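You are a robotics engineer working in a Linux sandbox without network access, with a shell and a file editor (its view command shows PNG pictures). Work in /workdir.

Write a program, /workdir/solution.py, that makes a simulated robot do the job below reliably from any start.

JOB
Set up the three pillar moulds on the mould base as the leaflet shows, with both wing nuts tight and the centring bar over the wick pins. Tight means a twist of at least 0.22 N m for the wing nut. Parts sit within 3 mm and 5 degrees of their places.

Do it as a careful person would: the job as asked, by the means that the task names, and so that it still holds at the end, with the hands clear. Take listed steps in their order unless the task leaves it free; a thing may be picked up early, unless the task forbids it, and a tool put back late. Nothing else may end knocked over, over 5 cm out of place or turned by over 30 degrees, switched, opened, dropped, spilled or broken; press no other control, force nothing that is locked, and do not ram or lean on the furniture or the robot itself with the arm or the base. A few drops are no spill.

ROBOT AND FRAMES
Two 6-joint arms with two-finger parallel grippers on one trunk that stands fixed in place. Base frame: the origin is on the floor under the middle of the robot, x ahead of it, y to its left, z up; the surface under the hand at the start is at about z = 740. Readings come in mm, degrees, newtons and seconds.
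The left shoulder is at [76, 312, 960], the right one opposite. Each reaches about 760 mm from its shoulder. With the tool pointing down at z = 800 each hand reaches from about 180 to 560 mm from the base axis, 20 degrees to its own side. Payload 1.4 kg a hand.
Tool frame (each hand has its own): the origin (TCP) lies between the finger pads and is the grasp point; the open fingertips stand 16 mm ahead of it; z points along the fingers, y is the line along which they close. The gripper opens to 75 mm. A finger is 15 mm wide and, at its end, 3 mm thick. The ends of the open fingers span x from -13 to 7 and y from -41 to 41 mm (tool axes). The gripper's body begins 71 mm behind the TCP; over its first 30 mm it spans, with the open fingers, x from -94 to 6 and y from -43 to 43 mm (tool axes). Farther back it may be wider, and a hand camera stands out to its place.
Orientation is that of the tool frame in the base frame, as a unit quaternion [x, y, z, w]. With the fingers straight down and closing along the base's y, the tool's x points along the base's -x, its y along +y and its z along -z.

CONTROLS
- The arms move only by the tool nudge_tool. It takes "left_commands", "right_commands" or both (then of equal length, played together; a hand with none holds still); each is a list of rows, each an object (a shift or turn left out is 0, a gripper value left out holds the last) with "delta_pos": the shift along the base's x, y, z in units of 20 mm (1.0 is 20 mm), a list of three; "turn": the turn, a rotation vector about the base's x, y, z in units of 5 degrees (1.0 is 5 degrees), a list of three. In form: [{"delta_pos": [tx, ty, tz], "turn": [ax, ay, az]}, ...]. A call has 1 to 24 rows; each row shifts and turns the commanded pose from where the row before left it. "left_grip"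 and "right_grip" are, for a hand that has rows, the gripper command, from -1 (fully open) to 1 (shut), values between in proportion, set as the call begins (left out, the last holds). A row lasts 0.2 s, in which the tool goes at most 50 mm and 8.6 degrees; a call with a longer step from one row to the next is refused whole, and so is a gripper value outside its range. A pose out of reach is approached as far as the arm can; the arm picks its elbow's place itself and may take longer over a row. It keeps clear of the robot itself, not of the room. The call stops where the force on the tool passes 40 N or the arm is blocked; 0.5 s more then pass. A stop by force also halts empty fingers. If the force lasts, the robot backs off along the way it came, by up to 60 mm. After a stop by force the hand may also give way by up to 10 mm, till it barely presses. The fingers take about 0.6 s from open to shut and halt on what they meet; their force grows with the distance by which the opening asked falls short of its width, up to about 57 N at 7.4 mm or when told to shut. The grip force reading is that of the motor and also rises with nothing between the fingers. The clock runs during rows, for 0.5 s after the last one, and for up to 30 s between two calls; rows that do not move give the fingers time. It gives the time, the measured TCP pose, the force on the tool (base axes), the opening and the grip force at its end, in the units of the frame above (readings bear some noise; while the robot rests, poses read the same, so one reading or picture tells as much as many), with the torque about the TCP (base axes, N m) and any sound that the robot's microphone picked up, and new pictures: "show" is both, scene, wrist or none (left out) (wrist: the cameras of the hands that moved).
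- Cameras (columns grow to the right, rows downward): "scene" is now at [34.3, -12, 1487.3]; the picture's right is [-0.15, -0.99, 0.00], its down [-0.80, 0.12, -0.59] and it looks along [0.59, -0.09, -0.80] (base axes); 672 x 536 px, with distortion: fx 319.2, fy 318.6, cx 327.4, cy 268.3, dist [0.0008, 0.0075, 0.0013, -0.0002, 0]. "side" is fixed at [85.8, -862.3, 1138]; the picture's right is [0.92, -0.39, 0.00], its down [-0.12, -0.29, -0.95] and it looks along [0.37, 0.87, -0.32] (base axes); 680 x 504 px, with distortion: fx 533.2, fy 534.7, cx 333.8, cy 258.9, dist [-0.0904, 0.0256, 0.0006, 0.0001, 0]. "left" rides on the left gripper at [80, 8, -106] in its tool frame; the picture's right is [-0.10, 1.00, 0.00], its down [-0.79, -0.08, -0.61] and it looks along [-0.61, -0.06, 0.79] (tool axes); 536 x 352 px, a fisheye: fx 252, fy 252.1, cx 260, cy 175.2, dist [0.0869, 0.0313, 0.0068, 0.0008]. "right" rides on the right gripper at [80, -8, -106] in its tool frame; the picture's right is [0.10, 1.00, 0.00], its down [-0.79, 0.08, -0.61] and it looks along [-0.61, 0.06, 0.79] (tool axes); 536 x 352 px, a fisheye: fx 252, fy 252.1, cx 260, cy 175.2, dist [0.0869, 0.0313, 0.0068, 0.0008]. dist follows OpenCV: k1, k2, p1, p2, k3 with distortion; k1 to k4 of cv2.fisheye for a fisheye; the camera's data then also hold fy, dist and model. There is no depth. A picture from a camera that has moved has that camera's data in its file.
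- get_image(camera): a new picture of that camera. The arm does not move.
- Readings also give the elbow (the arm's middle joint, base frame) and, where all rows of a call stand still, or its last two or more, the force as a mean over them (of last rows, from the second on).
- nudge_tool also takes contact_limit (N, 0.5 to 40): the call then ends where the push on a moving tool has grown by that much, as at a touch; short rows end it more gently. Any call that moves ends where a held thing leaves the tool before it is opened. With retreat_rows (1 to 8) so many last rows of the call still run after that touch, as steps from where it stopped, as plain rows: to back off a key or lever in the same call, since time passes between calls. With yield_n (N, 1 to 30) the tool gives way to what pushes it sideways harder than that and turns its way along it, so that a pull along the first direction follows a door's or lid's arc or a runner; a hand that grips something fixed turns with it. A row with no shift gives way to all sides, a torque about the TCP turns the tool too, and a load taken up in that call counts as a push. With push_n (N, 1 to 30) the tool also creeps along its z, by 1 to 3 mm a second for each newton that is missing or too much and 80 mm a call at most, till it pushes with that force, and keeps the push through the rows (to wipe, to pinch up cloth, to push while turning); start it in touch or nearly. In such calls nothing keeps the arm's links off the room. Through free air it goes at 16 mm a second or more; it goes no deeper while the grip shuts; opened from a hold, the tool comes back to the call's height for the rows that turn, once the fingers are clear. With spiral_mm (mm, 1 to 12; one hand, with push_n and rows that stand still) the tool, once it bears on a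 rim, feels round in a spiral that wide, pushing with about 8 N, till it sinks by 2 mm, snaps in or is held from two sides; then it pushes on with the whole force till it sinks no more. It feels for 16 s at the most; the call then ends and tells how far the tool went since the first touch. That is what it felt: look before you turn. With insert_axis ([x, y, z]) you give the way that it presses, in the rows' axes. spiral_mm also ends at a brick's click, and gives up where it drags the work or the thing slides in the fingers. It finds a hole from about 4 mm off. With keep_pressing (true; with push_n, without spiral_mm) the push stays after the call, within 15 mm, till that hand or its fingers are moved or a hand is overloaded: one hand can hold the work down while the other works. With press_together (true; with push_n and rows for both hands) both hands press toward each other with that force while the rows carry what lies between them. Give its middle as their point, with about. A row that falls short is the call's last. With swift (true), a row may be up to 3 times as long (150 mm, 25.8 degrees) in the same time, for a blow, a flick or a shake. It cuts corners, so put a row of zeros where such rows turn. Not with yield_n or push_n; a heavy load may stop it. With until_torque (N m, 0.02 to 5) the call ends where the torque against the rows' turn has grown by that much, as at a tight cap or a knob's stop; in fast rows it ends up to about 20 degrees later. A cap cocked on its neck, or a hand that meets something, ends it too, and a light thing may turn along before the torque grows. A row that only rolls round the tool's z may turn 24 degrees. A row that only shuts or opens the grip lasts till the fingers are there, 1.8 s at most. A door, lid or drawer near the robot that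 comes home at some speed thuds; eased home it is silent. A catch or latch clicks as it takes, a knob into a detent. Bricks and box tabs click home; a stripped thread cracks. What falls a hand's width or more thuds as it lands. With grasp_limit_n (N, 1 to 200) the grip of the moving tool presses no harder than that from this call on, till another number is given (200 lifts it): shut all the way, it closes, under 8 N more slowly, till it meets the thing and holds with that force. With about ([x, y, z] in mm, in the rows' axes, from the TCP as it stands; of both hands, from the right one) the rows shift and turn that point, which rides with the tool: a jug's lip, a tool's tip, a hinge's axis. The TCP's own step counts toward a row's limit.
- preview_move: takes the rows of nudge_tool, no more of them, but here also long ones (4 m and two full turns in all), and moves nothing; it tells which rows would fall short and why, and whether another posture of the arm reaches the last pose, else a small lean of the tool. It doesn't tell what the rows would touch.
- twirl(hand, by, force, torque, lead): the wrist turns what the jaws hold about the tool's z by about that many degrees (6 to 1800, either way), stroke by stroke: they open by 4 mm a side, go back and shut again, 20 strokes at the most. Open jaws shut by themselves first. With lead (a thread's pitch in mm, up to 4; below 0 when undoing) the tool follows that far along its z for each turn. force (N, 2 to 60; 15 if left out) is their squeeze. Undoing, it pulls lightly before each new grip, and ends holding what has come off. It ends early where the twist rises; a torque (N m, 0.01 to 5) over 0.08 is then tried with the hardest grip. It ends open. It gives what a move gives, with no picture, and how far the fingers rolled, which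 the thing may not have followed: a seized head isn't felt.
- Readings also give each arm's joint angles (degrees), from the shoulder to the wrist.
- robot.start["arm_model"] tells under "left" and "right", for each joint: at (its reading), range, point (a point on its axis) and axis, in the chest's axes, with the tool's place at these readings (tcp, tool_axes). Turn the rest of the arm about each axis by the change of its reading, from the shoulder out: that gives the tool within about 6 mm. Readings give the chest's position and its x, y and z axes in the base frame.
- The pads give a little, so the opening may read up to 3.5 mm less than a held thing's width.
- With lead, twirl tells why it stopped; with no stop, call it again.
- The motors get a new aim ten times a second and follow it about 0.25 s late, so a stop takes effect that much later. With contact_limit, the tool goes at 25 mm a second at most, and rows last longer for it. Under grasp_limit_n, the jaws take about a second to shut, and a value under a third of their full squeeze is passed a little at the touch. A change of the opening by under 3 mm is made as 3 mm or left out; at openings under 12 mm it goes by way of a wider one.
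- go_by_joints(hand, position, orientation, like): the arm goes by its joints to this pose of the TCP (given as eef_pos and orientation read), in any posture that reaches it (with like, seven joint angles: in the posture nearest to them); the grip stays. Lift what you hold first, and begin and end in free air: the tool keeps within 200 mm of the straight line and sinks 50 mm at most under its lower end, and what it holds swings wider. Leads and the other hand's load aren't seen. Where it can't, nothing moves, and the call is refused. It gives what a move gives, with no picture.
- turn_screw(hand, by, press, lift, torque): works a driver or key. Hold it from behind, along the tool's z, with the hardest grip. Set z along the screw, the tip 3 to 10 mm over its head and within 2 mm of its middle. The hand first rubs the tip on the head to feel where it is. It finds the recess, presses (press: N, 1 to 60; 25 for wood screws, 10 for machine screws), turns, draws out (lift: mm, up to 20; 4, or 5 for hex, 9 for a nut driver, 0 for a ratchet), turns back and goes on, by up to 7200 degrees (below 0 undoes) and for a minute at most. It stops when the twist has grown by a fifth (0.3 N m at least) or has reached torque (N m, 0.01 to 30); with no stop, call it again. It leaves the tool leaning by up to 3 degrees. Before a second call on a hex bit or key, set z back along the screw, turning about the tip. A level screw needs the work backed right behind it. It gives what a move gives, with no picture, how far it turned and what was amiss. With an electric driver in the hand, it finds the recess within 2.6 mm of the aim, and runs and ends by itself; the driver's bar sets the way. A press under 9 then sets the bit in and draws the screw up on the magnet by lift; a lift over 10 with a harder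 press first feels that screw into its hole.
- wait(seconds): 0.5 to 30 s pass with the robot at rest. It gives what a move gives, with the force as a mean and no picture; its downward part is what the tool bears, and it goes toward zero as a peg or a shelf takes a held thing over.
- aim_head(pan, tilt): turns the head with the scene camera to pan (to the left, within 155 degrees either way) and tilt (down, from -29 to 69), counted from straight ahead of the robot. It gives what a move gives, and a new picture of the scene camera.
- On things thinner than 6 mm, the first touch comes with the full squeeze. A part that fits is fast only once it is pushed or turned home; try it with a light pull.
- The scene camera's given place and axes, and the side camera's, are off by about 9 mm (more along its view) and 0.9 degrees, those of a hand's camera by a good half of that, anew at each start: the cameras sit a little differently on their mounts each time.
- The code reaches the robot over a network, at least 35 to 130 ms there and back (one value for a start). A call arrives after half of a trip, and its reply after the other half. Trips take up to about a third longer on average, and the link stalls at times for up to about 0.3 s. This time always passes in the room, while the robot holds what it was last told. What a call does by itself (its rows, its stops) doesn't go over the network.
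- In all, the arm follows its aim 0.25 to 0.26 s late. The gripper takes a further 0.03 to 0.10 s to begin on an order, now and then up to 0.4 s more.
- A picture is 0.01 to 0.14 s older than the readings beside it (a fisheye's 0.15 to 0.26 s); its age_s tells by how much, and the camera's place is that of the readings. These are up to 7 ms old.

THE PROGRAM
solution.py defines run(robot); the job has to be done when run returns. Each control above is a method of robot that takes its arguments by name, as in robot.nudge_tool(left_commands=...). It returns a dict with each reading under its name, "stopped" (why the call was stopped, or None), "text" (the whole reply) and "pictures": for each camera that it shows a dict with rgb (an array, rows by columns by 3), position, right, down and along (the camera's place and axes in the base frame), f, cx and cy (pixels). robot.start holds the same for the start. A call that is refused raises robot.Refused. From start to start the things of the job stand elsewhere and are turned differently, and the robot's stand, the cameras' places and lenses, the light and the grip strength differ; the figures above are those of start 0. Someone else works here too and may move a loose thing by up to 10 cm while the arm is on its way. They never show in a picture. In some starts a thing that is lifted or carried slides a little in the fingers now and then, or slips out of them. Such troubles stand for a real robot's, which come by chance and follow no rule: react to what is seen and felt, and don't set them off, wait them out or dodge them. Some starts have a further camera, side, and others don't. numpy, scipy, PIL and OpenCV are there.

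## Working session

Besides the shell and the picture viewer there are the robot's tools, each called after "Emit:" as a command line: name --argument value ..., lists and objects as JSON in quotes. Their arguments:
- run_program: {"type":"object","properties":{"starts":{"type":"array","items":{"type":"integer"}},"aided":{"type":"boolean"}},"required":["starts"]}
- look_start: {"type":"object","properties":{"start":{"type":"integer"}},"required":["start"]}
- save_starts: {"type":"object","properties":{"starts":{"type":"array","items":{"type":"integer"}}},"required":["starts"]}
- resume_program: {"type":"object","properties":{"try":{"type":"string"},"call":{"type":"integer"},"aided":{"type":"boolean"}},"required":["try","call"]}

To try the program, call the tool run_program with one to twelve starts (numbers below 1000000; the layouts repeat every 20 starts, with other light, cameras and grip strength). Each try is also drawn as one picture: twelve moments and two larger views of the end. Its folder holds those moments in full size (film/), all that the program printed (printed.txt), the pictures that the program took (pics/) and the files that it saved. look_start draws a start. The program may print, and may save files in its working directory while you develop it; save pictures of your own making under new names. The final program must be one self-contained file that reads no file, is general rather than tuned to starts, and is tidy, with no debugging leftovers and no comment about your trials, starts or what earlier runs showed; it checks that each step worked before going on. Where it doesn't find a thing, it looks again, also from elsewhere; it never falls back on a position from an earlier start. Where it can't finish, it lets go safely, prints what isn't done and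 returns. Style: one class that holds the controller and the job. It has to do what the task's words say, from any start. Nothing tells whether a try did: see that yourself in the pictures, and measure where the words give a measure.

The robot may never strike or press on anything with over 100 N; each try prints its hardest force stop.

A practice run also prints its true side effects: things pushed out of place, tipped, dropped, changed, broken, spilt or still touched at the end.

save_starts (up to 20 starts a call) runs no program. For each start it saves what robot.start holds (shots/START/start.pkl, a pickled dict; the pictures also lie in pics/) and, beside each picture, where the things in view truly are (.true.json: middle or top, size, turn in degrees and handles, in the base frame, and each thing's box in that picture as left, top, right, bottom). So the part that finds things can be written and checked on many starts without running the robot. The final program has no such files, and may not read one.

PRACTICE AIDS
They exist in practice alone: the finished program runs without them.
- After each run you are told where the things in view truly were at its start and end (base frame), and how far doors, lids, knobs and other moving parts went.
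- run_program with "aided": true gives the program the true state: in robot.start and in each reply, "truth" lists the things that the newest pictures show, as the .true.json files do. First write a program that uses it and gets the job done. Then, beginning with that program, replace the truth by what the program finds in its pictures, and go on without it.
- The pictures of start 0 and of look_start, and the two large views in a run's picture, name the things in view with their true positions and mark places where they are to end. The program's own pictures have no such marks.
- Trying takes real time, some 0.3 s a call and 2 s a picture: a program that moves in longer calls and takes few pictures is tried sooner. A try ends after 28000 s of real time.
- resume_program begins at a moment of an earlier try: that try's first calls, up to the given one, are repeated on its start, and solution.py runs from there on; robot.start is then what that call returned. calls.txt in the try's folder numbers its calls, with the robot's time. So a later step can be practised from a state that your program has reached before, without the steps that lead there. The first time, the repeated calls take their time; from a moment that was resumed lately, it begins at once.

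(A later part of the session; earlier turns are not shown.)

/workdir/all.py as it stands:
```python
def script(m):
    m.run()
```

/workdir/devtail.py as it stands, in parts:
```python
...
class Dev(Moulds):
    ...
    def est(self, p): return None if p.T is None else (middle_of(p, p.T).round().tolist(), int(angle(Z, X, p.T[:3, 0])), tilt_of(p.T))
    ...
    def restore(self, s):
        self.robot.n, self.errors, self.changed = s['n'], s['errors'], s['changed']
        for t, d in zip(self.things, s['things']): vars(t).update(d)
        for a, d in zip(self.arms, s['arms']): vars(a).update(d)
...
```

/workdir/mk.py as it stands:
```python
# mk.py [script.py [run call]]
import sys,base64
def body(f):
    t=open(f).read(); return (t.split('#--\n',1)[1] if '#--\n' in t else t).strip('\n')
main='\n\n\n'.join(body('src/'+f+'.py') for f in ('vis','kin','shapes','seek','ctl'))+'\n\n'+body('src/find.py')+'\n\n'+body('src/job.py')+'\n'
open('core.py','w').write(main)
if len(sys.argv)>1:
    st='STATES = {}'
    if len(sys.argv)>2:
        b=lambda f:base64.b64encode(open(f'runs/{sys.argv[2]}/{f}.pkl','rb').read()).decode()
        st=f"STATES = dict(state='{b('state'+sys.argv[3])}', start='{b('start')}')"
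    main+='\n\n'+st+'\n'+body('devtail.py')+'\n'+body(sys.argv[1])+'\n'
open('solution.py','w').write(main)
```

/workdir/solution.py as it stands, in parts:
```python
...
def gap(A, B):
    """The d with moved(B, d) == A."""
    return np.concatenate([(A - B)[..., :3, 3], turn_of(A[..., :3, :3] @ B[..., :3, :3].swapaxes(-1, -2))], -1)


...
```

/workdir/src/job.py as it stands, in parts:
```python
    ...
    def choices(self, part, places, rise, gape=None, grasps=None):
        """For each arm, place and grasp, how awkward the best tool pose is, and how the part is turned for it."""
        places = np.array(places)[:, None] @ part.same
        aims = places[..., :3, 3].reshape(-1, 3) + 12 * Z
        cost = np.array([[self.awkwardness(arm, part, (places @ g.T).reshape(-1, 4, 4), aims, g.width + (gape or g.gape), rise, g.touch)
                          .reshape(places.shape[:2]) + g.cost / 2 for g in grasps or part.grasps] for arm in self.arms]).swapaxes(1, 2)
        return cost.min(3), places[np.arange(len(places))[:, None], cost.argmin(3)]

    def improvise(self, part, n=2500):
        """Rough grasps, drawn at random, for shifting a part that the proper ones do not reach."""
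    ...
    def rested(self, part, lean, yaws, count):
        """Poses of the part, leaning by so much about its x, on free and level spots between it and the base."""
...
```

```bash
cd /workdir; python fv.py 036_start9 3 440 1127w 1127 1127n; cp v/a.png v/b.png; sed -n 2925,3045p runs/036_start3/log.txt | grep -v "board pic\|wait" | cut -c1-150 | head -70
```

```text
1623 2806.0 nudge r n4  [ 400.1 -134.1  881.1] F[ 0.1 -0.2  0.9] o49.0  | stops so far: 2, the hardest at 154 N
1624 2807.2 nudge r n3  [ 400.  -134.2  873. ] F[ 0.3 -0.4  0.1] o49.0  | stops so far: 2, the hardest at 154 N
1625 2808.5 nudge r n3  [ 399.2 -133.9  872.9] F[-0.5 -0.4  0.7] o49.0  | stops so far: 2, the hardest at 154 N
1626 2809.7 nudge r n3  [ 399.  -134.1  872.9] F[-0.6  0.1  0.2] o49.0  | stops so far: 2, the hardest at 154 N
1627 2810.8 nudge r n1 {'right_grip': 1.0, 'grasp_limit_n': 200} [ 399.7 -134.3  873.3] F[-2.  -1.3 -0.6] o37.8  | stops so far: 2, the hardest at 154
1628 2816.2 nudge r n24 {'until_torque': 0.25} [ 395.5 -129.8  872.8] F[-0.5 -0.1  0.1] o37.8  | stops so far: 2, the hardest at 154 N
1629 2819.9 nudge r n15 {'until_torque': 0.25} [ 394.7 -127.3  867. ] F[2.1 0.4 0.2] o37.8  | stops so far: 2, the hardest at 154 N
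1630 2821.1 nudge r n1 {'right_grip': -0.30666666666666664, 'grasp_limit_n': 200} [ 394.8 -127.5  867. ] F[1.2 0.8 0.5] o48.6  | stops so far: 2, the 
1631 2822.8 nudge r n5  [ 393.4 -128.3  891.9] F[ 0.2  0.3 -1. ] o48.6  | stops so far: 2, the hardest at 154 N
>> STROKE False ([406.0, -118.0, 862.0], -179, 0) ([394.0, -122.0, 861.0], 2.0, 0)
1632 2828.3 nudge r n24  [ 388.9 -140.6  901.2] F[-2.2 -0.6  0.1] o48.6  | stops so far: 2, the hardest at 154 N
1633 2830.0 nudge r n5  [ 399.1 -135.   900.5] F[-1.3 -0.4 -0.4] o48.6  | stops so far: 2, the hardest at 154 N
   fit#1604 base pic[1635] score 0.61 seen 1713 d [ 0.3  0.3 -0.7  0.1 -0.3  0. ]
   fit#1605 base pic[1635] score 0.61 seen 1713 d [ 0.3  0.3 -0.7  0.1 -0.3  0. ]
   fit#1606 wing nut pic[1635] score 0.57 seen 156 d [ 0.9  0.7 -0.   0.  -0.   0.7]
   fit#1607 wing nut pic[1635] score 0.55 seen 156 d [ 0.9  0.7 -0.1  0.  -0.   0.8]
1636 2832.7 nudge r n3  [ 400.4 -134.3  896.6] F[ 1.9  1.5 -0.2] o48.6  | stops so far: 2, the hardest at 154 N
1637 2834.2 nudge r n4  [ 399.3 -132.8  882.8] F[0.5 0.4 1.5] o48.6  | stops so far: 2, the hardest at 154 N
1638 2835.6 nudge r n4  [ 400.3 -132.5  874.7] F[0.4 0.7 1. ] o48.6  | stops so far: 2, the hardest at 154 N
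1639 2836.9 nudge r n3  [ 399.6 -133.9  872.4] F[0.  1.  1.2] o48.6  | stops so far: 2, the hardest at 154 N
1640 2838.1 nudge r n3  [ 399.4 -135.3  872.2] F[0.8 0.1 0.1] o48.6  | stops so far: 2, the hardest at 154 N
1641 2839.2 nudge r n1 {'right_grip': 1.0, 'grasp_limit_n': 200} [ 399.7 -135.3  872.1] F[-5.6 -1.8 -0.2] o37.8  | stops so far: 2, the hardest at 154
1642 2844.7 nudge r n24 {'until_torque': 0.25} [ 395.  -129.3  871.4] F[-2.7 -1.5 -1.1] o37.8  | stops so far: 2, the hardest at 154 N
1643 2847.9 nudge r n13 {'until_torque': 0.25} [ 394.6 -126.8  866.5] F[2.6 0.8 0.6] o37.8  | stops so far: 2, the hardest at 154 N
1644 2849.1 nudge r n1 {'right_grip': -0.30666666666666664, 'grasp_limit_n': 200} [ 394.5 -126.9  866.3] F[3.  1.5 1.1] o48.6  | stops so far: 2, the 
1645 2850.8 nudge r n5  [ 393.4 -127.4  892.1] F[-0.2 -0.5 -1.1] o48.6  | stops so far: 2, the hardest at 154 N
>> STROKE False ([406.0, -118.0, 861.0], -172, 0) ([394.0, -122.0, 860.0], 178.0, 0)
1646 2856.3 nudge r n24  [ 390.4 -141.2  899.3] F[-5.3 -3.3 -1.3] o48.6  | stops so far: 2, the hardest at 154 N
1647 2858.0 nudge r n5  [ 400.3 -134.6  898.6] F[-1.2 -0.4  0.6] o48.6  | stops so far: 2, the hardest at 154 N
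   fit#1608 base pic[1649] score 0.63 seen 1497 d [ 0.3  0.7 -1.2  0.3 -0.3  0. ]
   fit#1609 base pic[1649] score 0.63 seen 1497 d [ 0.3  0.7 -1.2  0.3 -0.3  0. ]
   fit#1610 wing nut pic[1649] score 0.63 seen 157 d [ 0.8  0.8 -0.1  0.  -0.  -0.2]
   fit#1611 wing nut pic[1649] score 0.63 seen 157 d [ 0.8  0.8 -0.1  0.  -0.  -0.5]
1650 2860.7 nudge r n3  [ 401.6 -133.6  895.3] F[-0.3  0.4  1.3] o48.6  | stops so far: 2, the hardest at 154 N
1651 2862.1 nudge r n4  [ 399.9 -133.3  879.8] F[ 0.2  0.2 -0.7] o48.6  | stops so far: 2, the hardest at 154 N
1652 2863.4 nudge r n3  [ 400.8 -133.2  872.4] F[0.3 0.6 0.3] o48.6  | stops so far: 2, the hardest at 154 N
1653 2864.6 nudge r n3  [ 398.  -134.9  869.6] F[2.1 0.4 0.8] o48.6  | stops so far: 2, the hardest at 154 N
1654 2865.8 nudge r n3  [ 399.6 -133.8  872.4] F[ 0.6  0.  -1. ] o48.6  | stops so far: 2, the hardest at 154 N
1655 2866.9 nudge r n1 {'right_grip': 1.0, 'grasp_limit_n': 200} [ 399.7 -133.8  872.5] F[-1.5 -1.   0.6] o37.8  | stops so far: 2, the hardest at 154
1656 2872.4 nudge r n24 {'until_torque': 0.25} [ 395.7 -130.   872.6] F[-2.8 -1.5  0.8] o37.8  | stops so far: 2, the hardest at 154 N
1657 2876.1 nudge r n15 {'until_torque': 0.25} [ 394.6 -127.2  866.6] F[1.1 0.9 0.5] o37.8  | stops so far: 2, the hardest at 154 N
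1658 2877.1 nudge r n1 {'right_grip': -0.30666666666666664, 'grasp_limit_n': 200} [ 394.5 -127.1  866.6] F[0.2 0.4 1.3] o49.0  | stops so far: 2, the 
1659 2878.8 nudge r n5  [ 394.1 -127.2  890.5] F[-0.2  0.3 -0.7] o49.0  | stops so far: 2, the hardest at 154 N
>> STROKE False ([406.0, -118.0, 861.0], -177, 0) ([394.0, -122.0, 860.0], 3.0, 0)
1660 2884.3 nudge r n24  [ 388.8 -146.4  896. ] F[-4.4 -1.  -1.2] o49.0  | stops so far: 2, the hardest at 154 N
1661 2886.0 nudge r n5  [ 399.3 -139.9  895.8] F[ 0.  -0.1  0.2] o49.0  | stops so far: 2, the hardest at 154 N
   fit#1612 base pic[1663] score 0.69 seen 1678 d [-0.5  0.7 -0.9 -0.  -0.   0. ]
   fit#1613 base pic[1663] score 0.69 seen 1678 d [-0.5  0.7 -0.9 -0.  -0.   0. ]
   fit#1614 wing nut pic[1663] score 0.54 seen 163 d [-0.1 -0.2 -0.  -0.  -0.  -6.4]
   fit#1615 wing nut pic[1663] score 0.53 seen 163 d [-0.1 -0.2 -0.  -0.  -0.  -6.4]
1664 2888.9 nudge r n4  [ 396.7 -137.5  891.3] F[ 2.   0.9 -0.2] o49.0  | stops so far: 2, the hardest at 154 N
1665 2890.3 nudge r n4  [ 397.2 -135.3  878.8] F[-0.1 -1.   0.2] o49.0  | stops so far: 2, the hardest at 154 N
1666 2891.8 nudge r n4  [ 395.9 -133.6  868.5] F[-0.8 -0.3 -0.6] o49.0  | stops so far: 2, the hardest at 154 N
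1667 2893.1 nudge r n3  [ 395.8 -132.8  869.7] F[-0.3  0.1 -1.1] o49.0  | stops so far: 2, the hardest at 154 N
1668 2894.6 nudge r n1 {'right_grip': 1.0, 'grasp_limit_n': 200} [ 396.8 -132.4  869.4] F[ 0.9 -0.5  0.2] o37.8  | stops so far: 2, the hardest at 154
1669 2897.2 nudge r n24 {'until_torque': 0.25} [ 396.1 -133.   868.7] F[ 0.3  0.2 -0.6] o37.8 stopped in row 8 (right hand): the torque grew by the am
1670 2898.6 nudge r n4  [ 396.2 -133.3  868.7] F[1.2 1.1 0.2] o37.8  | stops so far: 2, the hardest at 154 N
1671 2900.1 nudge r n4  [ 395.9 -132.9  868.7] F[ 2.6 -0.6  0. ] o37.8  | stops so far: 2, the hardest at 154 N
1672 2901.5 nudge r n4  [ 395.8 -132.9  868.6] F[ 1.8 -0.2  0.4] o37.8  | stops so far: 2, the hardest at 154 N
1673 2902.8 nudge r n3  [ 395.8 -132.9  868.6] F[-0.3  0.2  0. ] o37.8  | stops so far: 2, the hardest at 154 N
1674 2903.8 nudge r n1 {'right_grip': -0.30666666666666664, 'grasp_limit_n': 200} [ 396.  -133.2  868.7] F[-0.9 -0.5 -0.1] o48.6  | stops so far: 2, t
1675 2905.4 nudge r n5  [ 390.6 -137.5  891. ] F[ 0.2  0.4 -0.4] o48.6  | stops so far: 2, the hardest at 154 N
>> STROKE True ([406.0, -118.0, 860.0], -45, 0) ([394.0, -122.0, 859.0], 179.0, 0)
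== MARK wing nut call 1676 t 2906.6
1677 2911.3 nudge r n20  [ 488.9 -596.8  804.4] F[ 0.7 -0.5  0.1] o48.6  | stops so far: 2, the hardest at 154 N
1680 2916.7 nudge r n17  [ 492.5 -629.2  799.9] F[-2.   1.3 -0.1] o48.6  | stops so far: 2, the hardest at 154 N
   fit#1620 centring bar pic[1679, 1682] score 0.69 seen 1246 d [-3.8  1.1  0.2 -0.9 -0.2 -0.6]
   fit#1621 centring bar pic[1679, 1682] score 0.53 seen 1249 d [-2.4 -0.  -0.7 -1.  -2.   1.1]
   fit#1622 centring bar pic[1679, 1682] score 0.69 seen 1246 d [-3.9  1.3  0.1  0.8  0.7 -0.6]
   fit#1623 centring bar pic[1679, 1682] score 0.53 seen 1250 d [-2.5  0.2 -0.8  0.8 -1.   1.1]
```

View /workdir/v/b.png

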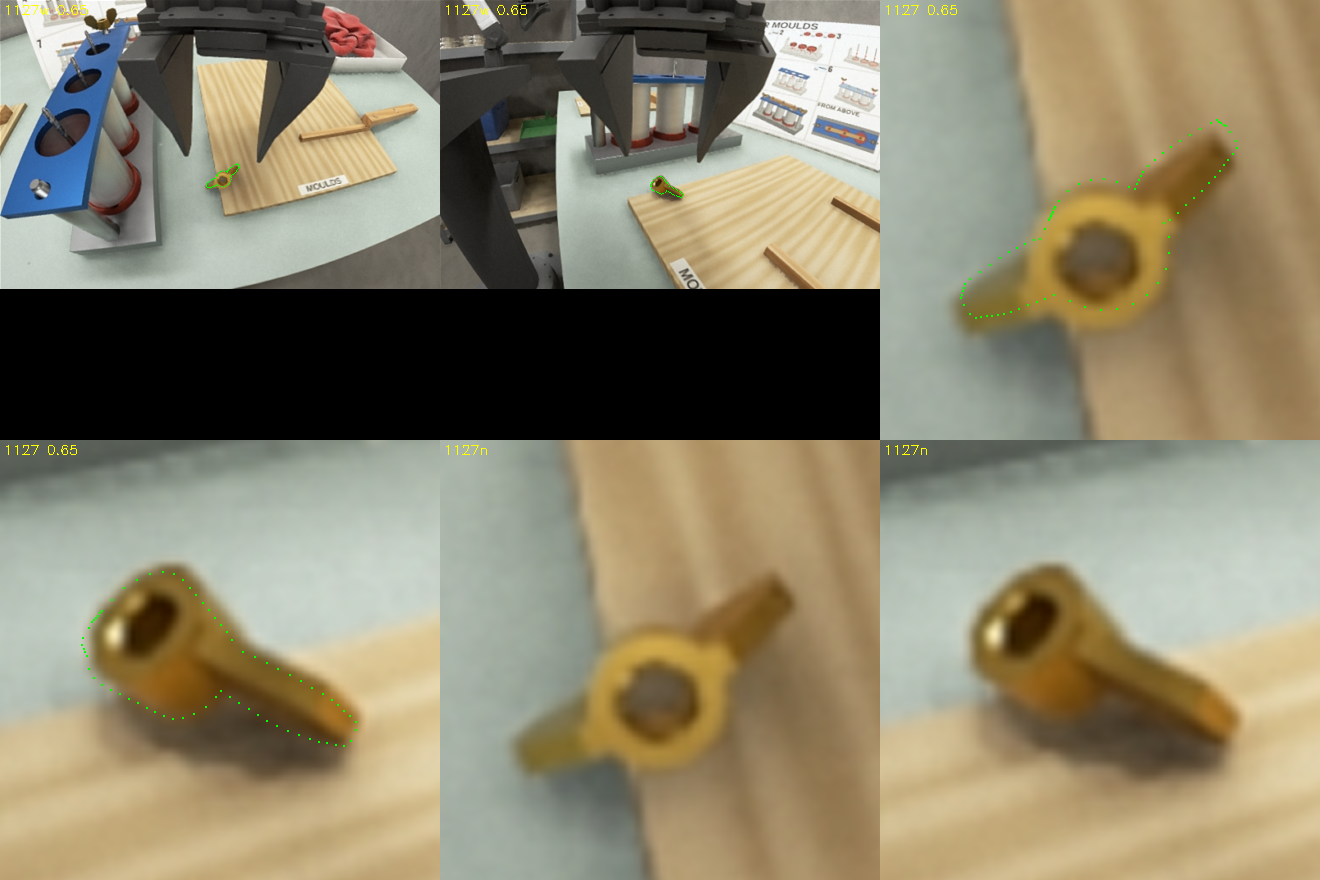

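```bash
cd /workdir; sed -n 2995,3062p runs/036_start3/log.txt | grep -v "wait\|board pic" | cut -c1-130 | tail -52
```

```text
1680 2916.7 nudge r n17  [ 492.5 -629.2  799.9] F[-2.   1.3 -0.1] o48.6  | stops so far: 2, the hardest at 154 N
   fit#1620 centring bar pic[1679, 1682] score 0.69 seen 1246 d [-3.8  1.1  0.2 -0.9 -0.2 -0.6]
   fit#1621 centring bar pic[1679, 1682] score 0.53 seen 1249 d [-2.4 -0.  -0.7 -1.  -2.   1.1]
   fit#1622 centring bar pic[1679, 1682] score 0.69 seen 1246 d [-3.9  1.3  0.1  0.8  0.7 -0.6]
   fit#1623 centring bar pic[1679, 1682] score 0.53 seen 1250 d [-2.5  0.2 -0.8  0.8 -1.   1.1]
   fit#1624 centring bar pic[1679, 1682] score 0.69 seen 1246 d [-0.   0.2  0.  -0.3  0.1  0. ]
>> INSPECT centring bar ([528.0, -629.0, 746.0], 30, 0) ([516.0, -635.0, 746.0], 30.0, 0)
>> PLAN centring bar right cost 30.2 final False grasp rough16/14 [ 527.7 -629.5  740. ] [ 427.6 -433.6  749. ] tilts 29 29 0
1683 2920.5 nudge r n1 {'right_grip': 0.22666666666666668, 'grasp_limit_n': 200} [ 492.8 -628.9  800.9] F[ 1.5 -1.7  0.2] o28.8  |
1684 2926.0 nudge r n24  [ 456.  -606.3  795.9] F[ 3.9 -4.7 -0.7] o28.8  | stops so far: 2, the hardest at 154 N
1685 2928.9 nudge r n11  [ 462.4 -649.4  792.1] F[-0.6  0.4  0.5] o28.8  | stops so far: 2, the hardest at 154 N
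   fit#1627 centring bar pic[1687] score 0.70 seen 571 d [ 0.3  0.1  0.5 -0.4 -0.1  0.2]
   fit#1628 centring bar pic[1687] score 0.70 seen 573 d [ 0.3  0.1  0.5 -0.4 -0.1  0.2]
1688 2932.2 nudge r n6  [ 469.8 -646.7  766.1] F[-1.   2.3  1.1] o28.8  | stops so far: 2, the hardest at 154 N
1689 2933.6 nudge r n4  [ 477.5 -643.   754.4] F[-0.9  1.4  0.1] o28.8  | stops so far: 2, the hardest at 154 N
1690 2934.9 nudge r n3  [ 481.4 -642.9  749.8] F[-0.5  1.4  0.8] o28.8  | stops so far: 2, the hardest at 154 N
1691 2936.1 nudge r n3  [ 482.9 -642.7  749.7] F[-2.2  1.3  2.2] o28.8  | stops so far: 2, the hardest at 154 N
1692 2937.3 nudge r n3  [ 482.5 -642.5  749.7] F[ 1.  -2.   1.9] o28.8  | stops so far: 2, the hardest at 154 N
1693 2938.4 nudge r n1 {'right_grip': 1.0, 'grasp_limit_n': 200} [ 482.2 -641.4  749.2] F[ 0.7 -1.   2.3] o15.1  | stops so far: 2
1694 2940.6 nudge r n8  [ 481.  -640.2  771.1] F[-0.9  0.2 -0.6] o15.1  | stops so far: 2, the hardest at 154 N
1695 2946.4 nudge r n24  [ 369.5 -401.9  963.2] F[ 4.7 -1.1  0.5] o15.1  | stops so far: 2, the hardest at 154 N
1696 2951.9 nudge r n24  [ 426.1 -387.7  799.3] F[-0.8 -0.1  1. ] o15.1  | stops so far: 2, the hardest at 154 N
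1697 2952.9 nudge r n2  [ 426.1 -387.7  799.3] F[-2.2 -0.5 -0.1] o15.1  | stops so far: 2, the hardest at 154 N
   fit#1631 centring bar pic[1699] score 0.11 seen 533 d [-0.6  0.4  1.6 -0.  -2.4  0.3]
   fit#1632 centring bar pic[1699] score 0.12 seen 532 d [-1.6  0.3  2.7 -0.  -3.7  0.2]
   fit#1633 centring bar pic[1699] score 0.13 seen 532 d [ 0.9  1.3 -0.4 -0.4  0.6  1. ]
>> HOLD [0. 0. 0. 0. 0. 0.] ([431.0, -434.0, 783.0], -90, 1) ([412.0, -441.0, 783.0], -98.0, 3)
1700 2956.5 nudge r n8  [ 422.  -387.3  780.1] F[-0.1  0.  -0.1] o15.1  | stops so far: 2, the hardest at 154 N
>>   bar [ 0.1 -0.7 -1.9 -0.  -0.1 -0. ] [-0.1, 0.0, -0.1] (array([-75.4, 264.2,  25. ]), -246.0, 2)
1701 2958.0 nudge r n4  [ 422.4 -386.   772. ] F[-0.6  0.2  0. ] o15.1  | stops so far: 2, the hardest at 154 N
>>   bar [ 0.6  0.5 -2.7 -0.  -0.   0. ] [-0.6, 0.2, 0.0] (array([-75.2, 261.9,  17. ]), -246.0, 2)
1702 2959.5 nudge r n4  [ 422.7 -387.6  769.7] F[-1.1  0.1  1.1] o15.1  | stops so far: 2, the hardest at 154 N
>>   bar [ 1.2 -0.6  1.6 -0.3 -0.5  0.1] [-1.1, 0.1, 1.1] (array([-76.6, 262.3,  15. ]), -246.0, 2)
1703 2960.9 nudge r n4  [ 422.9 -387.4  769.9] F[0.5 0.1 3.3] o15.1  | stops so far: 2, the hardest at 154 N
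>>   bar [ 1.  -1.1  3.7 -0.4 -0.3 -0.1] [0.5, 0.1, 3.3] (array([-76.6, 262.3,  15. ]), -246.0, 2)
1704 2962.3 nudge r n4  [ 423.3 -387.6  769.9] F[-1.5  0.2  4.1] o15.1  | stops so far: 2, the hardest at 154 N
>>   bar [ 1.8 -0.7  3.5 -0.4 -0.1  0.3] [-1.5, 0.2, 4.1] (array([-76.6, 262.3,  16. ]), -245.0, 2)
>> lower [ 1.8 -0.7 -0.7 -0.4 -0.1  0.3] [-1.5, 0.2, 4.1]
1705 2963.6 nudge r n3  [ 423.4 -387.6  770. ] F[0.  0.1 0.2] o15.1  | stops so far: 2, the hardest at 154 N
1706 2964.7 nudge r n1 {'right_grip': 0.30666666666666664, 'grasp_limit_n': 200} [ 422.7 -387.6  770.3] F[-0.4  0.5  0.5] o26.3  |
1707 2966.7 nudge r n7  [ 427.9 -367.9  807.3] F[ 0.1  0.1 -0.6] o26.3  | stops so far: 2, the hardest at 154 N
1708 2971.9 nudge r n22  [ 419.9 -432.1  834.4] F[-0.3  0.3 -0.7] o26.3  | stops so far: 2, the hardest at 154 N
1711 2977.7 nudge r n19  [ 391.8 -469.2  846.6] F[ 2.3 -0.7 -0.5] o26.3  | stops so far: 2, the hardest at 154 N
   fit#1638 centring bar pic[1710, 1713] score 0.21 seen 1113 d [-2.3 -0.9 -0.4  0.6  0.2 -0.2]
   fit#1639 centring bar pic[1710, 1713] score 0.17 seen 1241 d [-0.7 -0.6  0.6 -0.9  1.  -0.8]
   fit#1640 centring bar pic[1710, 1713] score 0.18 seen 902 d [-12.8   2.8  -5.5  -0.    9.5  -0.1]
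   fit#1641 centring bar pic[1710, 1713] score 0.18 seen 1243 d [-1.7 -0.2  1.2 -0.7  1.3 -0. ]
   fit#1642 centring bar pic[1710, 1713] score 0.21 seen 1254 d [-0.2 -0.9  0.1  0.1 -0.  -0.6]
>> INSPECT centring bar None ([410.0, -441.0, 755.0], -97.0, 0)
>> SETBACK centring bar things are not where they were call 1713
>> SURVEY False ['centring bar']
```

```bash
cd /workdir; python mk.py all.py; cp solution.py devsol.py; python mk.py; cat > st.py <<'E'
# st.load(run, call) -> Dev with the state of that MARK, built on the present sources
import subprocess,sys,pickle,numpy as np,shutil,os
from types import SimpleNamespace as Bag
def body(f):
    t=open(f).read(); return (t.split('#--\n',1)[1] if '#--\n' in t else t).strip('\n')
open('devsol.py','w').write('\n\n\n'.join(body('src/'+f+'.py') for f in ('vis','kin','shapes','seek','ctl'))+'\n\n'+body('src/find.py')+'\n\n'+body('src/job.py')+'\nSTATES={}\n'+body('devtail.py'))
import devsol as S
from devsol import *
def load(run,call):
    st=pickle.load(open(f'runs/{run}/start.pkl','rb'))
    for p in st['pictures'].values(): p['rgb']=np.full((352,536,3),100,np.uint8)
    m=S.Dev(Bag(start=st,Refused=KeyError)); m.restore(pickle.load(open(f'runs/{run}/state{call}.pkl','rb'))); return m
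def fits(run): return pickle.load(open(f'runs/{run}/fits.pkl','rb'))
E
cat > t9.py <<'E'
from st import *
m=load('036_start9',869); p=m.nuts[1]; p.T=fits('036_start9')[1127]['T']; print(m.est(p), gap(p.T,m.boards[1].T))
print('start',m.choices(p,[p.T],30)[0].min((1,2)))
r=m.improvise(p); print(len(r),[(g.width,round(g.cost)) for g in r])
stops=m.rested(p,116,12,8); print(len(stops))
goals=np.concatenate([m.rested(p,l,12,8) for l in (24,31,37)]); c,_=m.choices(p,goals,30); print(len(goals),c.min((1,2)))
if r: print(m.choices(p,stops,30,grasps=r)[0].min((0,1)), m.choices(p,[p.T],30,grasps=r)[0].min((0,1)))
E
python t9.py
```

```text
([365.0, -393.0, 754.0], -73, 137) [ -98.6  105.5   21.6 -125.8   83.4  -52.2]
start [inf inf]
10 [(14, 18), (14, 16), (14, 21), (39, 22), (14, 24), (14, 21), (14, 24), (14, 25), (39, 23), (14, 25)]
88
244 [1. 1.]
[inf inf inf inf inf inf inf inf inf inf] [12.4 12.8 13.2 14.1 14.1 14.4 14.5 14.7 14.8 14.9]
```

```bash
cd /workdir; for d in runs/03[2-6]_start* runs/02*_start*; do [ -f $d/log.txt ] && { n=$(grep -c "^>> PLAN" $d/log.txt); s=$(grep "SETBACK.*slipped" $d/log.txt | sed 's/>> SETBACK //; s/ it slipped out of the fingers call//' | tr '\n' ','); [ $n -gt 0 ] && echo "$d plans $n : $s"; }; done; grep -n "anchored" src/*.py devtail.py; python - <<'E'
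import pickle,numpy as np
for run,ns in (('036_start3',(435,570)),):
    C=pickle.load(open(f'/workdir/runs/{run}/calls.pkl','rb'))
    for n,name,k,r in C:
        if any(m-3<=n<=m for m in ns):
            s='left' if 'left_commands' in k else 'right'; print(n,r['time'],len(k.get(s+'_commands',[])),r[s+'_eef_pos'],r[s+'_opening'],r[s+'_gripper_force'],r['stopped'])
E
```

```text
runs/032_start13 plans 18 : 
runs/032_start3 plans 18 : wing nut 700,
runs/032_start4 plans 17 : 
runs/032_start8 plans 10 : 
runs/033_start3 plans 12 : 
runs/035_start13 plans 1 : 
runs/036_start10 plans 22 : medium tube 679,centring bar 1498,
runs/036_start12 plans 18 : 
runs/036_start16 plans 12 : 
runs/036_start3 plans 24 : large tube 435,medium tube 570,clamp plate 844,
runs/036_start5 plans 16 : clamp plate 640,
runs/036_start7 plans 23 : 
runs/036_start9 plans 18 : 
runs/021_start1 plans 2 : 
runs/022_start1 plans 8 : 
runs/023_start1 plans 8 : 
runs/024_start1 plans 6 : 
src/ctl.py:234:        v.anchored = found.score > .45
src/ctl.py:235:        if v.anchored:
432 752.8 3 [564.1, 121.1, 818.1] 64.4 0.0 None
433 754.7 1 [564.4, 122.3, 817.9] 49.7 15.1 None
434 757.0 8 [562.7, 122.6, 843.2] 49.7 14.9 None
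435 759.9 14 [539.6, 22.8, 932.2] 22.0 0.1 stopped in row 6 (left hand): the held thing left the tool; the commanded pose is now the measured one
567 994.7 3 [552.1, 301.5, 762.4] 56.9 0.2 None
568 996.5 1 [551.7, 300.5, 763.7] 41.0 10.7 None
569 998.7 8 [550.3, 300.4, 790.3] 41.0 10.9 None
570 1004.3 24 [466.6, 114.6, 922.4] 12.2 0.0 stopped in row 18 (left hand): the held thing left the tool; the commanded pose is now the measured one
```

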